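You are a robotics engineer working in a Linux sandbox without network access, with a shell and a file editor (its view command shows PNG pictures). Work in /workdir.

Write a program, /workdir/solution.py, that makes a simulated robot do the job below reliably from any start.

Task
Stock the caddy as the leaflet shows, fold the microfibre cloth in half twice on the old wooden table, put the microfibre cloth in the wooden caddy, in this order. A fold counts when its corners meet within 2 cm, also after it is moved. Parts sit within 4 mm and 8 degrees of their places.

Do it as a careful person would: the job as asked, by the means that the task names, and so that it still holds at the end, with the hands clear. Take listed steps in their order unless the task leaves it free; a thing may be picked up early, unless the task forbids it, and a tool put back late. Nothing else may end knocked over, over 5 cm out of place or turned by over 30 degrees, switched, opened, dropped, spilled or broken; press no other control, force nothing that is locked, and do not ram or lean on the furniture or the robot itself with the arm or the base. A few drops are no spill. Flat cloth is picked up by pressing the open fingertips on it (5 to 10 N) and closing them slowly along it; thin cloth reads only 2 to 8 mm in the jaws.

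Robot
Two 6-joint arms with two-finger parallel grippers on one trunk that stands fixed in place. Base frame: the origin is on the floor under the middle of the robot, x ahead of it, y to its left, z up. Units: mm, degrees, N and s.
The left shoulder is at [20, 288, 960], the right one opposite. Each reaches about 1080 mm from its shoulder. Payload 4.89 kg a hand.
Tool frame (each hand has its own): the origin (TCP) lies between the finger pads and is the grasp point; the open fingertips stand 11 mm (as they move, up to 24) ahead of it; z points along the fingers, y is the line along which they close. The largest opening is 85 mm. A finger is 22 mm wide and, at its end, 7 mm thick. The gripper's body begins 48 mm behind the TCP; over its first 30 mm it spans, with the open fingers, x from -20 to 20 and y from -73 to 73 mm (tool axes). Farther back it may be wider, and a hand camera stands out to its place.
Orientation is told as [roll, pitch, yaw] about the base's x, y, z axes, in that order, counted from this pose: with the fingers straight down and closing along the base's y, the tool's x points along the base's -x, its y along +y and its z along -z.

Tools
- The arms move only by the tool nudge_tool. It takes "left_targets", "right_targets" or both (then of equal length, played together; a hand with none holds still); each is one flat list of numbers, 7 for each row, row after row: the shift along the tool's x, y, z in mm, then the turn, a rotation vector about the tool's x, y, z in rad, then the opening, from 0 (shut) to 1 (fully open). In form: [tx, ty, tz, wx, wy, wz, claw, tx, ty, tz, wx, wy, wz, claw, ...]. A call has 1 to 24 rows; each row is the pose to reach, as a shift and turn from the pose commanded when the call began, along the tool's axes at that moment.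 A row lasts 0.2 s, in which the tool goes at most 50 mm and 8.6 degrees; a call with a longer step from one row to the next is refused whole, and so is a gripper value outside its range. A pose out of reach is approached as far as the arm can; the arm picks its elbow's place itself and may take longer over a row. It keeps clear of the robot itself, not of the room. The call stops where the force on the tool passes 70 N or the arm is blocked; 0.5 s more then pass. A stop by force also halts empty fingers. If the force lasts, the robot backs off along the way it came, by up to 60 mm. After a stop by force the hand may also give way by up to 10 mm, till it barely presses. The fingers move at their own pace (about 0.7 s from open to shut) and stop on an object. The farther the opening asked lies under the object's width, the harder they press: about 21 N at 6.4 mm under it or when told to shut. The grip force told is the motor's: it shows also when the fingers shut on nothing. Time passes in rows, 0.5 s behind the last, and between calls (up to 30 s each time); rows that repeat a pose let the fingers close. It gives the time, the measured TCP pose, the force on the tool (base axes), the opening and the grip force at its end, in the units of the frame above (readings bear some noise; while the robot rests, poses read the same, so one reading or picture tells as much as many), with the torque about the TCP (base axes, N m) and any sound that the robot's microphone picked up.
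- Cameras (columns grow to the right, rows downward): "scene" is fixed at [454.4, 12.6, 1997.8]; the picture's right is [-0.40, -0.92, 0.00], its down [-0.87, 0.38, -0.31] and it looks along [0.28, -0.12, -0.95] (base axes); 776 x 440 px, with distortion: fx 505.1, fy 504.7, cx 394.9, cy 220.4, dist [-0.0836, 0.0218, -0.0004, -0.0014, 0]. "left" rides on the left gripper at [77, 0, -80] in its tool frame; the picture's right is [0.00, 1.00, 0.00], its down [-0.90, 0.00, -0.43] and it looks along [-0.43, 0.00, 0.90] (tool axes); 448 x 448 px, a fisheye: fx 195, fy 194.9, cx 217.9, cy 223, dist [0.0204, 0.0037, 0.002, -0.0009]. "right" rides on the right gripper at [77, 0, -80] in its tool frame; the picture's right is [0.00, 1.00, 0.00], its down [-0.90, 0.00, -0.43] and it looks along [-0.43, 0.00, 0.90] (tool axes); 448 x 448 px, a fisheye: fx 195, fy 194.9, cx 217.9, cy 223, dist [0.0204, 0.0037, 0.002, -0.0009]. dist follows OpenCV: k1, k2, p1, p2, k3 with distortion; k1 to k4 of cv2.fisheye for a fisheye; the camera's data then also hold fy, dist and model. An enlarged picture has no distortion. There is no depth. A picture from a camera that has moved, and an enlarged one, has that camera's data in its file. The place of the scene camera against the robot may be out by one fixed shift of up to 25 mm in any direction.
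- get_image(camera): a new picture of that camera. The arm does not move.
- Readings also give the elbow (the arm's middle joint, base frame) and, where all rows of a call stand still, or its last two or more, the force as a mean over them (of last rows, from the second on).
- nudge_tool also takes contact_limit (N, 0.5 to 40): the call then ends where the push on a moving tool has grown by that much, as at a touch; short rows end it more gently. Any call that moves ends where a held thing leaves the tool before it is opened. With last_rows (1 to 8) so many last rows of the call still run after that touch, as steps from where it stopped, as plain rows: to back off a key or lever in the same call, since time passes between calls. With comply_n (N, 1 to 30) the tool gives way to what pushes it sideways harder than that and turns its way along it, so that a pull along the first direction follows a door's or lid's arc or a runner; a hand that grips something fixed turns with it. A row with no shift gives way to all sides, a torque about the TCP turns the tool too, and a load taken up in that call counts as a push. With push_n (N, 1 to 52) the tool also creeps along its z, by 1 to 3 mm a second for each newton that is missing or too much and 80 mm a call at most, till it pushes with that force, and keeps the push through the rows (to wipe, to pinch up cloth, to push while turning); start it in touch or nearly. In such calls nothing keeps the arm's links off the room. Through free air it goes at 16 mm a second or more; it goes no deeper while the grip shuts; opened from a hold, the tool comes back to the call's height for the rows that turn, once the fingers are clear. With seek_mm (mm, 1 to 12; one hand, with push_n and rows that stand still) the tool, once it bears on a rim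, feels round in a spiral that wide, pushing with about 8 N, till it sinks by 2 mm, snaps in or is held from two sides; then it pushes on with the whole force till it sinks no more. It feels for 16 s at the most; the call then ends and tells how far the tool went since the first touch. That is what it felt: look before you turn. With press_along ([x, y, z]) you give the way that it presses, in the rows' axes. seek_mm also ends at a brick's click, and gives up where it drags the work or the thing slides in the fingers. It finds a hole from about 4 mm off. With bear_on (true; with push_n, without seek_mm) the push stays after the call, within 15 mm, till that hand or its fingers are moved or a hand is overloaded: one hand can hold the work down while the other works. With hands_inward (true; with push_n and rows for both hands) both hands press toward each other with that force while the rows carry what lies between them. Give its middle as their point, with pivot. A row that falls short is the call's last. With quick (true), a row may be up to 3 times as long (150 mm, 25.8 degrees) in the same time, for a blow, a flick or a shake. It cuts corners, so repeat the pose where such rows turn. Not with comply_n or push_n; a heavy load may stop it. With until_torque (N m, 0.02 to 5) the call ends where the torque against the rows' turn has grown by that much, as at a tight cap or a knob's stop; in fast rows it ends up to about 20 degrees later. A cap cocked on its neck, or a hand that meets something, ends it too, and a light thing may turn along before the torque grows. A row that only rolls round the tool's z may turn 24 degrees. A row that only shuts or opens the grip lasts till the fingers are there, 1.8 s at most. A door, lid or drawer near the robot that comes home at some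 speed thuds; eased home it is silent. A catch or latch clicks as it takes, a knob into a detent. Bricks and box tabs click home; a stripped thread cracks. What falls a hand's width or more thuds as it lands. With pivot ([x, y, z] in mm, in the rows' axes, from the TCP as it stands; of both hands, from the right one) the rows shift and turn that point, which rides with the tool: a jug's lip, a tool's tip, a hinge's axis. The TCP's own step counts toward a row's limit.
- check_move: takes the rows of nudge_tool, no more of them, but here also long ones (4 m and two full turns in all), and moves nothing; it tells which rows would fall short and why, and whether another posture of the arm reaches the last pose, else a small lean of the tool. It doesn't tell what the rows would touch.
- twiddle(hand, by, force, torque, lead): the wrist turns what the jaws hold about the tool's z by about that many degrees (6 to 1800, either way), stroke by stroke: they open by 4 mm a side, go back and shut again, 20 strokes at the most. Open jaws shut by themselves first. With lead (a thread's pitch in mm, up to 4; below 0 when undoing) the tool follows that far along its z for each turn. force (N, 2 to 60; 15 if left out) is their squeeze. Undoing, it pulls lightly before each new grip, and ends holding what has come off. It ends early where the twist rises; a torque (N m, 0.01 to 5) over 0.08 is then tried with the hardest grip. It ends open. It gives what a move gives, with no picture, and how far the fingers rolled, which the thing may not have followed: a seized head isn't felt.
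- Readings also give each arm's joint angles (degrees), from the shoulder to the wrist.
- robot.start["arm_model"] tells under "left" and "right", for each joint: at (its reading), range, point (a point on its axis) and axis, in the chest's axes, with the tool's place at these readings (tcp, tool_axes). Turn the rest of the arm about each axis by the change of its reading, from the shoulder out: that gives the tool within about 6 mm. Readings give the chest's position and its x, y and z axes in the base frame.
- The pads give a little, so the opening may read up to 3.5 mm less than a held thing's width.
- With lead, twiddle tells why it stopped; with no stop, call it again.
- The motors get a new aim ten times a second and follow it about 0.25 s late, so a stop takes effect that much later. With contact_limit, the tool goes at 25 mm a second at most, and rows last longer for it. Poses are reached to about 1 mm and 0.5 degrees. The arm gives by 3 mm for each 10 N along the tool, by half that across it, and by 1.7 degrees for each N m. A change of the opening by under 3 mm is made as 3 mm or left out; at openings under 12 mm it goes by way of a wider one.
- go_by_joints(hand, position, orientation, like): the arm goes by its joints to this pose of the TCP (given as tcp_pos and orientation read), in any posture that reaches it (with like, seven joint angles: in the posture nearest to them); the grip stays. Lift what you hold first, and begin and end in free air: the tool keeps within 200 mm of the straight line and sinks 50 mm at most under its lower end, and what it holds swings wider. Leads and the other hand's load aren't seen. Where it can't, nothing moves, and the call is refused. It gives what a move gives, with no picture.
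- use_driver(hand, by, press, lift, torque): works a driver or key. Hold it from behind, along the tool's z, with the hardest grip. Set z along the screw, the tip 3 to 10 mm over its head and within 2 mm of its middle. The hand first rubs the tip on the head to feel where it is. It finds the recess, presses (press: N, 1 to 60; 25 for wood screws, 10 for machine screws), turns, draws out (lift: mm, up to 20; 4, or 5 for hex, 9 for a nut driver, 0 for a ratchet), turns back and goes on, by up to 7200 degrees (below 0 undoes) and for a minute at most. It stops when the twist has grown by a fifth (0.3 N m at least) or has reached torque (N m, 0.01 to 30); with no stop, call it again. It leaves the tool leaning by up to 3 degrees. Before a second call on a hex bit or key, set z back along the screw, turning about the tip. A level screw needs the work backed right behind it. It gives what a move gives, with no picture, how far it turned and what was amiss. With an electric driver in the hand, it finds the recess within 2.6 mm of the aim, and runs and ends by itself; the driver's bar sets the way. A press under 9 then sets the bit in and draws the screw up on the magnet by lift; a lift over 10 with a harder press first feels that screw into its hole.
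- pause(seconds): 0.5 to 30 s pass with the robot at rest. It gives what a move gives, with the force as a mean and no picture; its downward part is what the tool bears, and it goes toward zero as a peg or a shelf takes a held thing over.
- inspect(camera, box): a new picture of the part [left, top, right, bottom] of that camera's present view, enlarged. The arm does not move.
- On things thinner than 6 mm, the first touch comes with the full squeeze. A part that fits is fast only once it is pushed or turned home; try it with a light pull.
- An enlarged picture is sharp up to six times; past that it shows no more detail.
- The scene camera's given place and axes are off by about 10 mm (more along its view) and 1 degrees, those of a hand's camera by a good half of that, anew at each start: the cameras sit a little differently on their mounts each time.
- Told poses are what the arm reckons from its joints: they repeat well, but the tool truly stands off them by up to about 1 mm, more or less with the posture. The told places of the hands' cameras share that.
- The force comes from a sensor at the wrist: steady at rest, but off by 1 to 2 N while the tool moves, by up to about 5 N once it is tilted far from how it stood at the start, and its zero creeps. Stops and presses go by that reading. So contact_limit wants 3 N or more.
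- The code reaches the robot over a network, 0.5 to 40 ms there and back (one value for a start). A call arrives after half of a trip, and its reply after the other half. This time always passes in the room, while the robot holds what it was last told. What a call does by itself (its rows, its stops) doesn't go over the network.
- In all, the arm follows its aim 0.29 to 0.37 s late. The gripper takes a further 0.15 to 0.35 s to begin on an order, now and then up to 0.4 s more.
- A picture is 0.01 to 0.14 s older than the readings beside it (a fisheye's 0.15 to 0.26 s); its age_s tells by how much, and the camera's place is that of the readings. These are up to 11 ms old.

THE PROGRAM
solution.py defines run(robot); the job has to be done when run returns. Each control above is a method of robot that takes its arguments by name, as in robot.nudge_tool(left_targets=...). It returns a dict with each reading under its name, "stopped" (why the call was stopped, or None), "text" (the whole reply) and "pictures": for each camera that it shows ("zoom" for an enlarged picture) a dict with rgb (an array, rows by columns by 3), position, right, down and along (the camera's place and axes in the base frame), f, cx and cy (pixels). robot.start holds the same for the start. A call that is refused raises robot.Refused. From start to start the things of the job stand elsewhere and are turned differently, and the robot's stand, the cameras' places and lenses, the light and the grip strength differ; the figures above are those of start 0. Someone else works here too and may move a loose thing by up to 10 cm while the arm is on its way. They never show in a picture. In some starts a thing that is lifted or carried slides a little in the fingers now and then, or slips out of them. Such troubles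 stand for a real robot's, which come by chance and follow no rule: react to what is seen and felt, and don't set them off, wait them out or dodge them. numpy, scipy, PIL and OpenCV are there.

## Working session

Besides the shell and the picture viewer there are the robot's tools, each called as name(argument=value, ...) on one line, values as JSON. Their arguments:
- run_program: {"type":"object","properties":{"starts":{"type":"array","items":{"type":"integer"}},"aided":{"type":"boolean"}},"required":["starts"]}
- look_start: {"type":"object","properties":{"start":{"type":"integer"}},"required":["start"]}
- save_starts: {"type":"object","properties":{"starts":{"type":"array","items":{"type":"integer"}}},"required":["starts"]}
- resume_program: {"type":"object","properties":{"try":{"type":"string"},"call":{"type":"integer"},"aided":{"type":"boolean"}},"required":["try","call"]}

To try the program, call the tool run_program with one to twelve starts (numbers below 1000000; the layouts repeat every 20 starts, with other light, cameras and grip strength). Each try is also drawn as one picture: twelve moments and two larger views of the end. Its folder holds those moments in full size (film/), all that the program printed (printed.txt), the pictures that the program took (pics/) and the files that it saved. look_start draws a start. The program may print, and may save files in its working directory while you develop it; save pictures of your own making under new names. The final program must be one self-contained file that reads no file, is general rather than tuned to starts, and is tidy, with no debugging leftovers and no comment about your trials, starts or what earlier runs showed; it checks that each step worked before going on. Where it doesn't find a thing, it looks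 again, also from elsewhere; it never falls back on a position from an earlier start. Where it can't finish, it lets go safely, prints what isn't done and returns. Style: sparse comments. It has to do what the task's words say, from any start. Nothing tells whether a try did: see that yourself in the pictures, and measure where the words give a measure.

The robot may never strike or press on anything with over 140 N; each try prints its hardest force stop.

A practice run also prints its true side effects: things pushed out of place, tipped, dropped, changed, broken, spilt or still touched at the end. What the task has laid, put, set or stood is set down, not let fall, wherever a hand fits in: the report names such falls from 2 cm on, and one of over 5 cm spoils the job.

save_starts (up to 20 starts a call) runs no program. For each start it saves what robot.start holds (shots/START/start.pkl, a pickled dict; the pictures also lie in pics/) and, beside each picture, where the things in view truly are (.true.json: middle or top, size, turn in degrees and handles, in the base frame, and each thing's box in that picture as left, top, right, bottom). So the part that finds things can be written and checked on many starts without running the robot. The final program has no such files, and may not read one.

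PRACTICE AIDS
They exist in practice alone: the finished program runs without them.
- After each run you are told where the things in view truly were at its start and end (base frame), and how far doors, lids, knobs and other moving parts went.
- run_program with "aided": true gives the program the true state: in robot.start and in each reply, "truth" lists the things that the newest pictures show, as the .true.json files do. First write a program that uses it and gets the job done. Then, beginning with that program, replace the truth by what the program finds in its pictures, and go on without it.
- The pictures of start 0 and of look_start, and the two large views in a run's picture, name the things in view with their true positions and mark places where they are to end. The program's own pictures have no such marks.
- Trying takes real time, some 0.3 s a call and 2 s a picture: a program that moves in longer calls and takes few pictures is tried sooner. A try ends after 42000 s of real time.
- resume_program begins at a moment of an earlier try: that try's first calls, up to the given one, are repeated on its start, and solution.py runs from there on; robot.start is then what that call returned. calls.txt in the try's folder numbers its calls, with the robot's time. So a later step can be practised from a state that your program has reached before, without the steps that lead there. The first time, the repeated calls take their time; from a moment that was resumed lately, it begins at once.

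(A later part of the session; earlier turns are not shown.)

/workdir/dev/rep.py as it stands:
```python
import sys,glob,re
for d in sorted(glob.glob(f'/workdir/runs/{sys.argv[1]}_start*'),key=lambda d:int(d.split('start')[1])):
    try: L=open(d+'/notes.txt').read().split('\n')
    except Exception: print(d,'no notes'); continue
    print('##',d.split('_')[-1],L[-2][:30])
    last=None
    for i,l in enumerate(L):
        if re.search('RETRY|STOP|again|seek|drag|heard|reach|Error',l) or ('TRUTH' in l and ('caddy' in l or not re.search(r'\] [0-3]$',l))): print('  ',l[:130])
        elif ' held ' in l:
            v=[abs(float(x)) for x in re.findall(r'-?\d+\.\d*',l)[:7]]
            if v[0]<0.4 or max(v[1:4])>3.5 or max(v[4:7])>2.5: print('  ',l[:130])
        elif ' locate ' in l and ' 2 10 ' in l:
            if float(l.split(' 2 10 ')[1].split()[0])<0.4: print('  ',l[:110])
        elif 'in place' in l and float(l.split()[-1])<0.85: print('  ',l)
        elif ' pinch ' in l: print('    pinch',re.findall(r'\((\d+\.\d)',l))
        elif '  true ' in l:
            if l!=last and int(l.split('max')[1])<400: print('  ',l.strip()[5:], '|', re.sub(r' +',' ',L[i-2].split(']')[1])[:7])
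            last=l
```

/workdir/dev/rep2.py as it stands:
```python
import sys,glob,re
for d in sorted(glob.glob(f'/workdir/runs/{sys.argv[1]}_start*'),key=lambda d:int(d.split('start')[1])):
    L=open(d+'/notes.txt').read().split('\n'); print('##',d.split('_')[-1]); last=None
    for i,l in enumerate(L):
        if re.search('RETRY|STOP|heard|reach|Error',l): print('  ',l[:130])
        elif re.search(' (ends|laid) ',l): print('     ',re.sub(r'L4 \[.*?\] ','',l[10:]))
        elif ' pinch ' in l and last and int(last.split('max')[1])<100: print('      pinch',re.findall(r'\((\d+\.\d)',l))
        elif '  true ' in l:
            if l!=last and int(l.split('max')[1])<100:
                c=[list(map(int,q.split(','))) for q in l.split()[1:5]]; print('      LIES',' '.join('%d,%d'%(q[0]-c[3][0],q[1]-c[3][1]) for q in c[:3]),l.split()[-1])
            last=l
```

```bash
cd /workdir && python dev/rep2.py 048 | tail -80
```

```text
      laid 10.00 | 2,1,-17 -2,-1,-12 -10,-3,-8
      LIES 3,0 -1,-1 -9,-3 max12
      pinch ['15.3', '14.1']
      ends [36. 34.] | 25,3,-17 18,0,-16 12,0,-20
      laid -4.00 | 2,2,-18 -1,-1,-13 -12,-3,-10
      LIES 1,3 -2,0 -13,-2 max14
## start367
      ends [39.5 35.5] | 35,0,-13 29,1,-14 13,-2,-16
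      laid 4.00 | 6,-5,-18 -1,2,-14 -8,-2,-9
      LIES 6,-5 -2,2 -9,-2 max15
      pinch ['15.1', '11.9']
      ends [37. 34.] | 29,1,-14 18,4,-15 12,-1,-15
      laid 0 | 3,2,-17 -2,6,-12 -8,-1,-8
      LIES 2,2 -3,7 -10,0 max12
## start374
   212   580    STOP stopped in row 2 (right hand): it sank and bears again, or is held from two sides; the commanded pose is now t [
      ends [39.5 32. ] | 31,-5,-9 24,-1,-10 14,-2,-14
      laid 18.00 | 5,-5,-18 -2,4,-13 -8,-1,-9
      LIES 5,-4 -3,4 -9,0 max14
      pinch ['14.7', '13.2']
      ends [41.5 33. ] | 37,-4,-15 17,3,-14 11,1,-16
      laid 0 | 2,-2,-18 -3,5,-13 -9,0,-9
      LIES 2,-2 -4,4 -10,-1 max12
## start380
      ends [37.  33.5] | 28,1,-15 22,2,-13 17,2,-17
      laid 2.00 | 2,3,-17 -3,8,-12 -10,2,-8
      LIES 3,3 -2,8 -9,2 max12
      pinch ['12.8', '11.5']
      ends [37.5 36. ] | 39,2,-13 25,6,-12 10,4,-18
      laid -6.00 | 5,1,-17 1,6,-12 -10,2,-9
      LIES 4,1 -1,6 -11,3 max15
## start387
      ends [39.5 36.5] | 31,2,-19 25,0,-15 12,5,-18
      laid 0.00 | -1,4,-18 -3,6,-13 -10,4,-8
      LIES -1,3 -2,5 -10,4 max10
      pinch ['12.8', '12.4']
      ends [35. 33.] | 36,2,-18 28,4,-12 13,6,-19
      laid -4.00 | -1,2,-18 -1,5,-12 -13,4,-10
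      LIES -2,2 -2,4 -14,4 max14
## start389
      ends [40.  37.5] | 37,2,-16 31,0,-15 8,1,-14
      laid -2.00 | 2,1,-18 -2,1,-13 -9,0,-8
      LIES 2,1 -2,1 -9,0 max11
      pinch ['12.4', '12.4']
      ends [35.5 34.5] | 21,4,-18 15,1,-16 9,3,-20
      laid -8.00 | 2,3,-17 -1,2,-12 -11,1,-8
      LIES 2,3 -1,2 -11,1 max13
## start390
      ends [48.5 33. ] | 29,-13,-12 23,-12,-11 16,2,-14
      laid 25.00 | -1,3,-18 -6,8,-13 -9,2,-8
      LIES -1,4 -6,9 -9,3 max10
   183   393    STOP stopped in row 10 (left hand): the held thing left the tool; the commanded pose is now the measured one [619.4, 
      pinch ['14.0', '13.2']
      ends [33.5 36. ] | 26,8,-22 18,9,-19 12,5,-20
      laid -22.00 | -15,13,-18 -4,11,-12 -9,4,-8
      LIES -16,13 -5,11 -10,4 max20
## start391
      ends [40.5 36.5] | 44,2,-20 38,0,-16 3,4,-15
      laid 4.00 | -2,2,-18 -4,4,-13 -10,3,-8
      LIES -1,3 -3,5 -9,4 max9
      pinch ['13.2', '12.0']
      ends [40.  34.5] | 34,0,-19 26,3,-15 12,4,-18
      laid 0 | 1,1,-18 -2,5,-13 -8,3,-8
      LIES -3,2 -6,6 -12,3 max12
## start392
      ends [40.5 36.5] | 47,2,-22 41,0,-19 6,5,-15
      laid 4.00 | -5,6,-18 -7,8,-13 -10,3,-8
      LIES -4,5 -7,7 -10,2 max10
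      pinch ['13.6', '11.6']
      ends [34.5 37. ] | 22,8,-22 16,9,-19 11,5,-18
      laid -22.00 | 0,5,-18 -4,8,-13 -9,2,-9
      LIES -3,5 -7,7 -12,2 max12
## start393
      ends [40. 39.] | 36,4,-19 30,2,-16 11,-2,-16
      laid -8.00 | 1,1,-18 -4,3,-13 -9,-2,-9
      LIES 1,1 -3,3 -8,-2 max9
      pinch ['12.7', '12.7']
      ends [33.5 32. ] | 39,3,-17 19,4,-16 12,2,-18
      laid -6.00 | 1,3,-17 -2,4,-12 -10,-1,-8
      LIES 1,4 -2,5 -11,0 max12
```

```bash
cd /workdir && wc -l dev/{head,geo,see,items,scene,body,bench,stock,fold,main}.py && cat dev/fold.py
```

```text
   97 dev/head.py
  153 dev/geo.py
  242 dev/see.py
  214 dev/items.py
  123 dev/scene.py
  103 dev/body.py
  107 dev/bench.py
  302 dev/stock.py
  251 dev/fold.py
   21 dev/main.py
 1613 total


# Where each hand pinches, from the middle of the ridge that the two raise, and its turn.
IN_LINE = {'left': ([125, 0, 0], 0), 'right': ([-125, 0, 0], 0)}
ABREAST = {'left': ([0, 60, 0], -90), 'right': ([0, -60, 0], 90)}
OFF_CORNER = {'left': ([0, 62, 0], -90), 'right': ([0, -50, 0], 90)}
# The cloth as it lies flat, folded once and folded twice, and how it is pinched then.
Stage = namedtuple('Stage', 'size thickness grips opening tilt push sinking_rows')
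OPEN = Stage((318, 318), 6, IN_LINE, 0.5, 0, 7, 3)
STRIP = Stage((322, 158), 12, ABREAST, 0.6, 0, 7, 3)
PACK = Stage((162, 162), 19, OFF_CORNER, 0.75, 12, 9, 5)
STAGES = OPEN, STRIP, PACK


def hand_poses(grips, p, yaw, tilt=0):
    S = turn(yaw) @ turn(tilt, [0, 1, 0])
    return {h: (p + S @ offset, S @ tool(twist)) for h, (offset, twist) in grips.items()}


def rolled(p, R, angle):
    """The right hand's pose, turned about the ridge in its fingertips as far as it stays in reach."""
    for share in np.linspace(1, 0, 11):
        S = turn(share * angle, -R[:, 0])
        if reachable('right', p + tips(0) * (S @ UP - UP), S @ R):
            break
    return p + tips(0) * (S @ UP - UP), S @ R


def ridge(cloth, stage):
    """The middle and the turn of the line to pinch. The offsets allow for the layers' sliding as they are laid.
    The twice folded cloth is taken round its spine, with the far fingers lower so that they catch the bottom layer."""
    if stage is OPEN:
        p, yaw = cloth.middle + cloth.frame @ [0, -4.5, 0], cloth.yaw + 0.35
    elif stage is STRIP:
        p, yaw = cloth.middle + cloth.frame @ [-10, -3, 0], cloth.yaw - 0.1
    else:
        far_right, far_left = cloth.corners[2:]
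        yaw = heading(far_left - far_right) - 90
        p = (far_left + far_right) / 2 + turn(yaw) @ [-22, 0, 0]
    back = turn(yaw) @ turn(stage.tilt, [0, 1, 0]) @ UP
    return at(p, TABLE + stage.thickness + 1) + tips(85 * stage.opening) * back, yaw


class Folder:
    """Folds the cloth and lays it in the caddy, with both hands. Lifted by a line across it, the cloth hangs
    in two halves, which stay together as it is drawn down to one side."""

    def __init__(self, bench):
        self.bench, self.body = bench, bench.body
        self.near = self.grips = self.seen = None

    def wall(self):
        """How far the caddy reaches to the left."""
        return self.bench.caddy.cloud()[:, 1].max()

    def lane(self, p):
        """A y near the point's that is in reach of both hands and clear of the caddy."""
        return min(p[1], max(175, self.wall() + 160))

    def find(self):
        """The cloth as it lies, seen whole from above, and its stage."""
        bench, body = self.bench, self.body
        if self.near is None:
            self.near = bench.caddy.top + [0, 300, 0]
        for dx, dy, yaw in ((0, 0, 0), (0, 0, 0), (0, 0, 30), (0, 150, 0), (60, -200, -30), (-60, -400, 0), (0, 0, 0)):
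            target, R = at(self.near, TABLE) + [dx, dy, 0], tool(yaw)
            view = body.look_with(*leaned('right', target + 415 * UP - R @ body.lens['position'], R, target))
            bench.follow_caddy(view)
            outline, plain = find_cloth(view, target, bench.things())
            if outline is not None:
                cloth = Patch(outline)
                note('cloth', plain, cloth.middle, cloth.yaw, cloth.sides, cloth.area / cloth.size.prod(), cloth=cloth)
                self.near = cloth.middle
                if plain > 0.97 and apart(cloth.middle, target) < 60:
                    stage = min(STAGES, key=lambda s: np.abs(cloth.size - s.size).max())
                    if np.abs(cloth.size - stage.size).max() > 30 or cloth.area < 0.85 * cloth.size.prod():
                        raise Failed('the cloth does not lie as it should')
                    return cloth, stage
        raise Failed('the cloth is nowhere to be seen whole')

    def in_place(self, cloth, stage):
        """Tells whether a new picture shows the cloth's outline where it was."""
        view, things = self.body.look(), [self.body.left_hand(), self.bench.caddy, *self.bench.things()]
        rim = cloth.outline[::6] * [1, 1, 0]
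        out = unit(rim - at(cloth.middle, 0))
        levels = TABLE, TABLE + stage.thickness + 6
        inner, outer = (np.array([rim + d * out + z * UP for z in levels]) for d in (-5, 7))
        seen = (view.sees(inner, things) & view.sees(outer, things)).all(0)
        agrees = (view.shows('blue', inner).max(0) > 0.5) & (view.shows('blue', outer).min(0) < 0.5)
        note('in place', seen.sum(), agrees[seen].mean())
        return agrees[seen].sum() >= 0.7 * seen.sum()

    def drag(self, cloth, stage, shift):
        """Slides the cloth by the fingertips of one hand, set near its leading edge."""
        body, rim = self.body, cloth.outline - cloth.middle
        p = at(cloth.middle + 0.7 * rim[(unit(rim) @ unit(shift)).argmax()], TABLE + stage.thickness + tips(60) + 1)
        hand = max(HANDS, key=lambda h: posture(h, p, tool())[0])
        R = tool((heading(shift) + 90) % 180 - 90)
        note('drag', hand, p, shift)
        if hand == 'left':
            body.go({'right': (body.pos('right') - [0, 300, 0],)})
        body.go({hand: (*leaned(hand, at(p, 950), R), 0.7)}, {hand: (p + 30 * UP, R)})
        body.go({hand: (p,)}, contact_limit=8)
        body.still({hand: [0.7] * 3}, push_n=5)
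        body.go({hand: (body.pos(hand) + shift,)}, step=8, push_n=5)
        body.go({hand: leaned(hand, at(body.pos(hand), 950), R)})
        body.go({'left': PARK})
        self.near = cloth.middle + shift

    def take(self, cloth, stage):
        """Pinches the cloth with both hands; returns the middle and the turn of the ridge."""
        body, (p, yaw) = self.body, ridge(cloth, stage)
        poses = hand_poses(stage.grips, p, yaw, stage.tilt)
        inward = at([self.bench.edge + 165, max(160, self.wall() + stage.size[1] / 2 + 65)] - p[:2], 0)
        for share in np.linspace(0, 1, 11):
            if all(reachable(h, q + share * inward + 40 * UP, R, 20 if share else 5) for h, (q, R) in poses.items()):
                break
        if share:
            self.drag(cloth, stage, share * inward)
            raise Retry('the cloth lay out of reach')
        for h in ('right', 'left'):
            q, R = poses[h]
            body.go({h: (*leaned(h, at(q, 980) + OUTWARD[h], R), stage.opening)})
        self.grips = stage.grips
        body.go({h: leaned(h, at(q, 900), R) for h, (q, R) in poses.items()},
                {h: (q + 30 * UP, R) for h, (q, R) in poses.items()})
        body.go(poses, hold=1, contact_limit=15)
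        if not self.in_place(cloth, stage):
            raise Retry('the cloth was moved')
        self.pinch(stage)
        return p, yaw

    def pinch(self, stage):
        """Presses the fingertips on the cloth and closes them slowly along it."""
        body, rows = self.body, [stage.opening] * stage.sinking_rows + list(np.linspace(stage.opening, 0, 12))
        for _ in range(4):
            if not body.still({h: rows + [0] * 5 for h in HANDS}, push_n=stage.push):
                break
            rows = list(np.arange(min(map(body.width, HANDS)) / 85, 0, -stage.opening / 11))
        # A fingertip that bears on the table can stall the jaws.
        if max(map(body.width, HANDS)) > 22:
            body.go({h: (body.pos(h) + 3 * UP,) for h in HANDS}, step=2, hold=5)
        note('pinch', *[(body.width(h), body.read[h + '_finger_force'], body.pos(h)[2].item()) for h in HANDS])
        self.check_hold()

    def check_hold(self):
        if not all(2 < self.body.width(h) < 26 for h in HANDS):
            raise Retry('the fingers do not hold the cloth')

    def carry(self, path, step, roll=0):
        """Takes the ridge through places (x, y, z, turn), with the right hand rolled about it."""
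        for *p, yaw in path:
            poses = hand_poses(self.grips, np.array(p), yaw)
            poses['right'] = rolled(*poses['right'], roll)
            stop = {h: leaned(h, *pose) for h, pose in poses.items()}
            for _ in range(3):
                stopped = self.body.go(stop, step=step)
                self.check_hold()
                if not stopped:
                    break
            self.near = np.array(p)

    def evening_roll(self, y):
        """Hangs the cloth over the table and looks at its corners. Rolling the right hand shifts the layers against
        each other; returns the roll that brings the corners together."""
        self.carry([(self.bench.edge + 100, y, 975, 0)], 20)
        self.body.robot.pause(seconds=0.5)
        patch = self.body.pos('right') + grid(np.arange(-60, 60, 0.5), np.arange(-55, 20, 0.5), [-145])[:, :, 0]
        ends = layer_ends(self.body.look(patch[::20, ::20].reshape(-1, 3)), patch)
        note('ends', ends, hang=True)
        return 0 if ends is None else np.clip(4 * (ends[0] - ends[1] - 3), -25, 25)

    def let_go(self):
        body, self.grips = self.body, None
        body.still({h: [max(claw, body.claw[h]) for claw in (0.1, 0.2, 0.3, 0.4, 0.4, 0.4)] for h in HANDS})
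        body.go({h: leaned(h, at(body.pos(h), 920), body.rot(h)) for h in HANDS}, step=25)
        body.go({h: leaned(h, at(body.pos(h), 980) + OUTWARD[h], body.rot(h)) for h in HANDS})
        body.go({'left': PARK})

    def set_down(self):
        """Lays what still hangs from the hands on the table, and lets go."""
        body = self.body
        if self.grips:
            p = (body.pos('left') + body.pos('right')) / 2
            if p[2] > 810:
                x, y = self.bench.edge + 200, self.wall() + 190
                body.go(*({h: leaned(h, *pose) for h, pose in hand_poses(self.grips, q, 0).items()}
                          for q in (at(p, 975), np.array([x - 150, y, 975]), np.array([x, y, 810]))), step=20)
                self.near = np.array([x - 80, y, TABLE])
            self.let_go()

    def fold_once(self, p, yaw):
        x = self.bench.edge + 211
        y = max(self.wall() + 70, min(100, p[1] + 10))
        self.carry([((p[0] + x) / 2, (p[1] + y) / 2, 930, yaw / 2), (x, y - 35, 932, 0)], 15)
        self.carry([(x, y + 10, 915, 0), (x, y + 150, 782, 0), (x, y + 160, 782, 0)], 18)
        self.near -= [0, 70, 0]

    def fold_again(self, p, yaw):
        """The hanging halves are drawn over the table's edge, which keeps them taut."""
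        x, y = self.bench.edge, self.lane(p)
        self.carry([(p[0] - 20, p[1], 940, yaw)], 20)
        roll = self.evening_roll(y)
        self.carry([(x - 24, y, 945, 0)], 20, roll)
        self.carry([(x - 24, y, 850, 0), (x + 31, y, 805, 0), (x + 71, y, 797, 0), (x + 178, y, 792, 0)], 16, roll)
        note('laid', roll, hang=True)
        self.near -= [60, 0, 0]

    def caddy_stays(self, caddy):
        hanging = Boxes(self.near, caddy.frame, [[[-120, -90, -190], [25, 90, 0]]])
        self.bench.follow_caddy(self.body.look(), [self.body.left_hand(), hanging])
        return np.linalg.norm((self.bench.caddy.pose - caddy.pose) * [1, 1, 2, 0]) < 10

    def stow(self, p, yaw):
        """The folded cloth hangs by its spine and is drawn over the caddy's near wall."""
        self.carry([(p[0] - 60, p[1], 945, yaw)], 20)
        roll = min(0, self.evening_roll(self.lane(p)))
        for _ in range(4):
            caddy = self.bench.caddy
            x = min((self.bench.edge - 24 - caddy.top[0]) / caddy.frame[0, 0], -205)
            for leg, step in (([(x, 975)], 25), ([(x, 870), (x + 50, 830)], 18), ([(-114, 822)], 18),
                              ([(-56, 802), (-17, 798)], 12)):
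                self.carry([(*caddy.point(s, 0, z), caddy.pose[2] + 1.5) for s, z in leg], step, roll)
                if not self.caddy_stays(caddy):
                    self.carry([(*at(self.near, 975), caddy.pose[2])], 20, roll)
                    break
            else:
                self.near = caddy.point(-55, 0, FLOOR)
                note('laid', roll, hang=True)
                return
        raise Failed('the caddy does not keep still')

    def bring_to(self, folds):
        """Works on the cloth till a picture shows that many folds; one more stands for its lying in the caddy."""
        trouble = 'the cloth did not stay as it was laid'
        for _ in range(7):
            if self.seen is None:
                self.seen = self.find()
            cloth, stage = self.seen
            inside = (self.bench.caddy.ground(0.85 * cloth.corners + 0.15 * cloth.middle) == FLOOR).all()
            if STAGES.index(stage) + (stage is PACK and inside) >= folds:
                return
            self.seen = None
            try:
                (self.fold_once, self.fold_again, self.stow)[STAGES.index(stage)](*self.take(cloth, stage))
                self.let_go()
            except Retry as error:
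                note('RETRY', error)
                trouble = error
                self.set_down()
        raise Failed(trouble)
```

```bash
cd /workdir && python dev/rep.py 048 | sed -n '/start374/,/start380/p' | cut -c1-220; echo ------; grep -n "" runs/048_start390/notes.txt | tail -32 | cut -c1-260; sed -n 175,200p runs/048_start390/calls.txt | cut -c1-200
```

```text
## start374 312   780 cpu 70.97
    38    93 again [-0.1 -0.  -0.2] [-1.0, -0.7, 1.7]
    94   212 held 0.70 [-2.6 -0.9 19. ] [ 0.9 -0.9 -0. ] [ 806.8 -303.9  830.9] tilt 0.20 err [0.8 1.1 1.9] 0
   115   252 held 0.73 [-1.3 -4.1 22.2] [ 5.4  2.  -2.2] [ 919.8 -190.1  838.8] tilt 5.20 err [ 2.8  4.9 -0.2] 6
   118   257 held 0.79 [-1.1 -3.8  1.1] [ 0.6  1.9 -0.2] [ 871.5 -175.2  858.1] tilt 0.30 err [ 2.5  4.8 -0.9] 3
   121   262 again [ 0.5  0.  23.1] [1.0, 0.9, -0.4]
   122   279 seek [ 0.3  5.5 22.6] [-1.1, 0.2, 6.8]
   125   280 held 0.70 [ 5.5  0.6 -2.3] [-3.1 -0.5  1.3] [ 869.1 -170.3  857.6] tilt 2.60 err [ 4.1  3.7 -2.4] 4
   128   286 again [ 0.4  0.4 21.9] [0.9, 1.5, 0.7]
   129   303 seek [ 5.1  1.  20.8] [-1.4, 4.4, 7.5]
   132   304 held 0.69 [ 6.8  2.  -4.9] [-4.3 -1.3  2. ] [ 873.4 -176.3  857.6] tilt 4.00 err [ 4.4  2.7 -1.4] 5
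   135   309 again [ 0.3 -0.  22.9] [-0.4, 2.1, 0.3]
   136   326 seek [ 4.1  3.4 21.5] [-0.9, 3.5, 5.8]
   139   328 held 0.69 [ 5.1  1.1 -5.7] [-3.1 -0.8  1.7] [ 872.1 -174.4  858.9] tilt 2.70 err [ 4.1  2.6 -0.1] 4
   142   333 again [ 0.2  0.  24.3] [0.2, 1.7, 0.2]
   143   350 seek [ 3.3  4.6 23.5] [0.9, 1.5, 7.0]
   146   352 held 0.73 [ 6.6  2.  -4.5] [-4.4 -0.9  2.8] [ 872.7 -171.7  859.2] tilt 4.00 err [ 4.7  3.3 -0.8] 5
   152   359 again [ 0.1  0.5 24.2] [0.2, 1.9, 0.9]
   153   376 seek [ 2.8  5.2 23.7] [-1.8, 2.3, 7.0]
   156   378 held 0.71 [ 5.2  1.  -4.8] [-3.5 -0.6  2.5] [ 871.2 -170.5  859.9] tilt 3.30 err [ 5.2  3.5 -0.1] 4
   159   383 again [ 0.3 -0.  24.5] [0.0, 2.0, 0.3]
   160   400 seek [ 1.7  4.5 24.1] [-1.9, 3.1, 6.9]
   163   402 held 0.69 [ 4.3  1.2 -4.8] [-2.9 -0.7  2.4] [ 871.3 -172.3  861.2] tilt 2.80 err [4.3 2.7 1.2] 3
   169   412 again [-0.1 -0.1 25.3] [1.4, -0.1, 0.3]
   170   429 seek [-0.1 -5.6 24.7] [3.8, -0.3, 4.0]
   176   436 again [ 0.1  0.  25. ] [1.7, -0.4, -0.5]
   177   454 seek [-1.9  4.5 24. ] [0.1, 0.8, 6.5]
   180   455 held 0.60 [ 4.7  0.4 -3.8] [-2.  -0.9  1.8] [ 870.2 -173.4  859.4] tilt 1.50 err [-0.8  4.6 -0.6] 5
   183   461 again [ 0.1 -0.2 24.3] [1.7, 0.1, -0.2]
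   184   478 seek [ 5.2 -3.2 23.6] [2.2, 0.8, 6.2]
   190   486 again [ 0.1 -0.  25.1] [1.1, -0.9, 0.5]
   191   503 seek [ 5.8 -0.5 24.7] [-0.4, 0.6, 6.0]
   197   510 again [-0.  -0.2 24.2] [1.2, -0.5, -0.7]
   198   528 seek [ 5.2 -0.7 23.6] [0.4, -0.1, 4.9]
   204   535 again [-0.4 -0.3 24.4] [1.5, -0.4, 0.7]
   205   552 seek [-2.5  4.4 23.1] [0.3, -0.5, 7.2]
   208   554 held 0.49 [ 3.   0.  -5.5] [-2.4 -0.8  2.4] [ 869.8 -172.7  860.6] tilt 2.50 err [-0.2  3.3  0.6] 5
   211   560 again [ 0.1 -0.1 25.5] [1.4, 0.2, -0.5]
   212   580    STOP stopped in row 2 (right hand): it sank and bears again, or is held from two sides; the commanded pose is now t [
   212   580 seek [0.6 4.3 1.2] [1.4, -0.6, -0.4]
   226   608 held 0.70 [-8.8  1.8 18.8] [5.  0.4 0.1] [ 748.4 -300.3  834.7] tilt 3.90 err [ 2.4  0.7 -0.3] 4
   230   620 held 0.71 [4.2 2.4 1.2] [-3.8  0.1 -0.1] [ 758.4 -148.9  853.4] tilt 2.00 err [ 2.4 -0.9 -0.6] 2
   236   632 again [ 0.  -0.7 -0.1] [0.2, -0.3, 3.9]
    pinch ['7.6', '8.0']
   589,105,753 910,110,754 594,110,759 914,108,760 max325 |  0.26 [
    pinch ['10.1', '9.7']
   589,97,753 581,105,758 575,101,762 584,101,771 max14 |  -2.25 
    pinch ['14.7', '13.2']
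   603,-262,759 597,-256,764 591,-261,768 601,-260,777 max12 |  -0.66 
## start380 218   472 cpu 62.81
------
113:137   288 caddy 0.66 [ 648.6 -142.6   -3.8  779.3] err [ 1.6 -0.6  0.2]
114:137   288 cloth 1.00 [695.9 160.3 758. ] 7.74 [317.4 316.6 314.3 315. ] 1.00 
115:        seen 515,296 564,-18 877,26 828,337 
116:        true 561,-20,753 831,343,753 510,300,754 880,24,754 max461
117:142   299 in place 85 1.00
118:143   309 pinch (7.6, 24.9, 777.4) (7.2, 24.0, 776.6)
119:154   328 caddy 0.66 [ 648.8 -142.9   -3.8  779.3] err [ 1.8 -0.9  0.2]
120:154   328 cloth 1.00 [655.1 189.4 758. ] -0.41 [156.3 324.6 152.7 323.1] 1.02 
121:        seen 498,269 488,113 813,112 821,264 
122:        true 483,111,753 803,107,753 493,112,759 812,112,760 max329
123:159   340 in place 81 1.00
124:160   351 pinch (9.6, 22.1, 780.7) (9.2, 27.1, 779.6)
125:165   356 ends [48.5 33. ] L4 [525. 111. 821.] | 29,-13,-12 23,-12,-11 16,2,-14
126:171   365 laid 25.00 L4 [484. 100. 771.] | -1,3,-18 -6,8,-13 -9,2,-8
127:177   378 caddy 0.61 [ 648.5 -142.4   -3.8  779.3] err [ 1.5 -0.4  0.2]
128:177   378 cloth 1.00 [559.7 177.5 758. ] -2.92 [161.1 162.9 162.2 157.7] 1.04 
129:        seen 482,262 478,101 640,92 639,255 
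130:        true 483,103,753 478,108,758 475,102,763 484,99,771 max10
131:182   390 in place 53 0.98
132:183   393    STOP stopped in row 10 (left hand): the held thing left the tool; the commanded pose is now the measured one [619.4, 124.5, 777.9]
133:184   398 pinch (14.0, 27.1, 782.1) (13.2, 21.6, 781.8)
134:189   403 ends [33.5 36. ] L4 [519.  97. 853.] | 26,8,-22 18,9,-19 12,5,-20
135:191   407 caddy 0.82 [ 646.8 -145.1   -4.2  779.3] err [-0.2 -3.1 -0.2]
136:194   410 caddy 0.80 [ 650.  -142.3   -3.6  779.3] err [ 3.  -0.3  0.4]
137:196   412 caddy 0.85 [ 649.6 -142.5   -3.6  779.3] err [ 2.6 -0.5  0.4]
138:199   415 caddy 0.88 [ 647.9 -142.4   -3.7  779.3] err [ 0.9 -0.4  0.3]
139:200   415 laid -22.00 L4 [ 527. -216.  777.] | -15,13,-18 -4,11,-12 -9,4,-8
140:206   429 caddy 0.91 [ 647.6 -142.5   -3.7  779.3] err [ 0.6 -0.5  0.3]
141:206   429 cloth 1.00 [ 592.1 -135.7  758. ] -5.20 [169.7 159.1 167.9 155.3] 1.04 
142:        seen 520,-44 508,-213 667,-227 674,-59 
143:        true 503,-202,759 514,-204,765 509,-211,769 519,-215,777 max20
144:206   429 cpu 52.63
175 374.0 s nudge_tool
176 378.1 s nudge_tool
177 378.1 s get_image
178 382.5 s nudge_tool
179 385.9 s nudge_tool
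180 387.7 s nudge_tool
181 389.8 s nudge_tool
182 389.8 s get_image
183 393.2 s nudge_tool
184 398.4 s nudge_tool
185 400.8 s nudge_tool
186 402.0 s nudge_tool
187 403.0 s pause
188 403.1 s inspect
189 403.1 s get_image
190 406.6 s nudge_tool
191 406.6 s get_image
192 408.6 s nudge_tool
193 410.0 s nudge_tool
194 410.0 s get_image
195 411.5 s nudge_tool
196 411.5 s get_image
197 413.4 s nudge_tool
198 414.8 s nudge_tool
199 414.9 s get_image
200 414.9 s get_image
```

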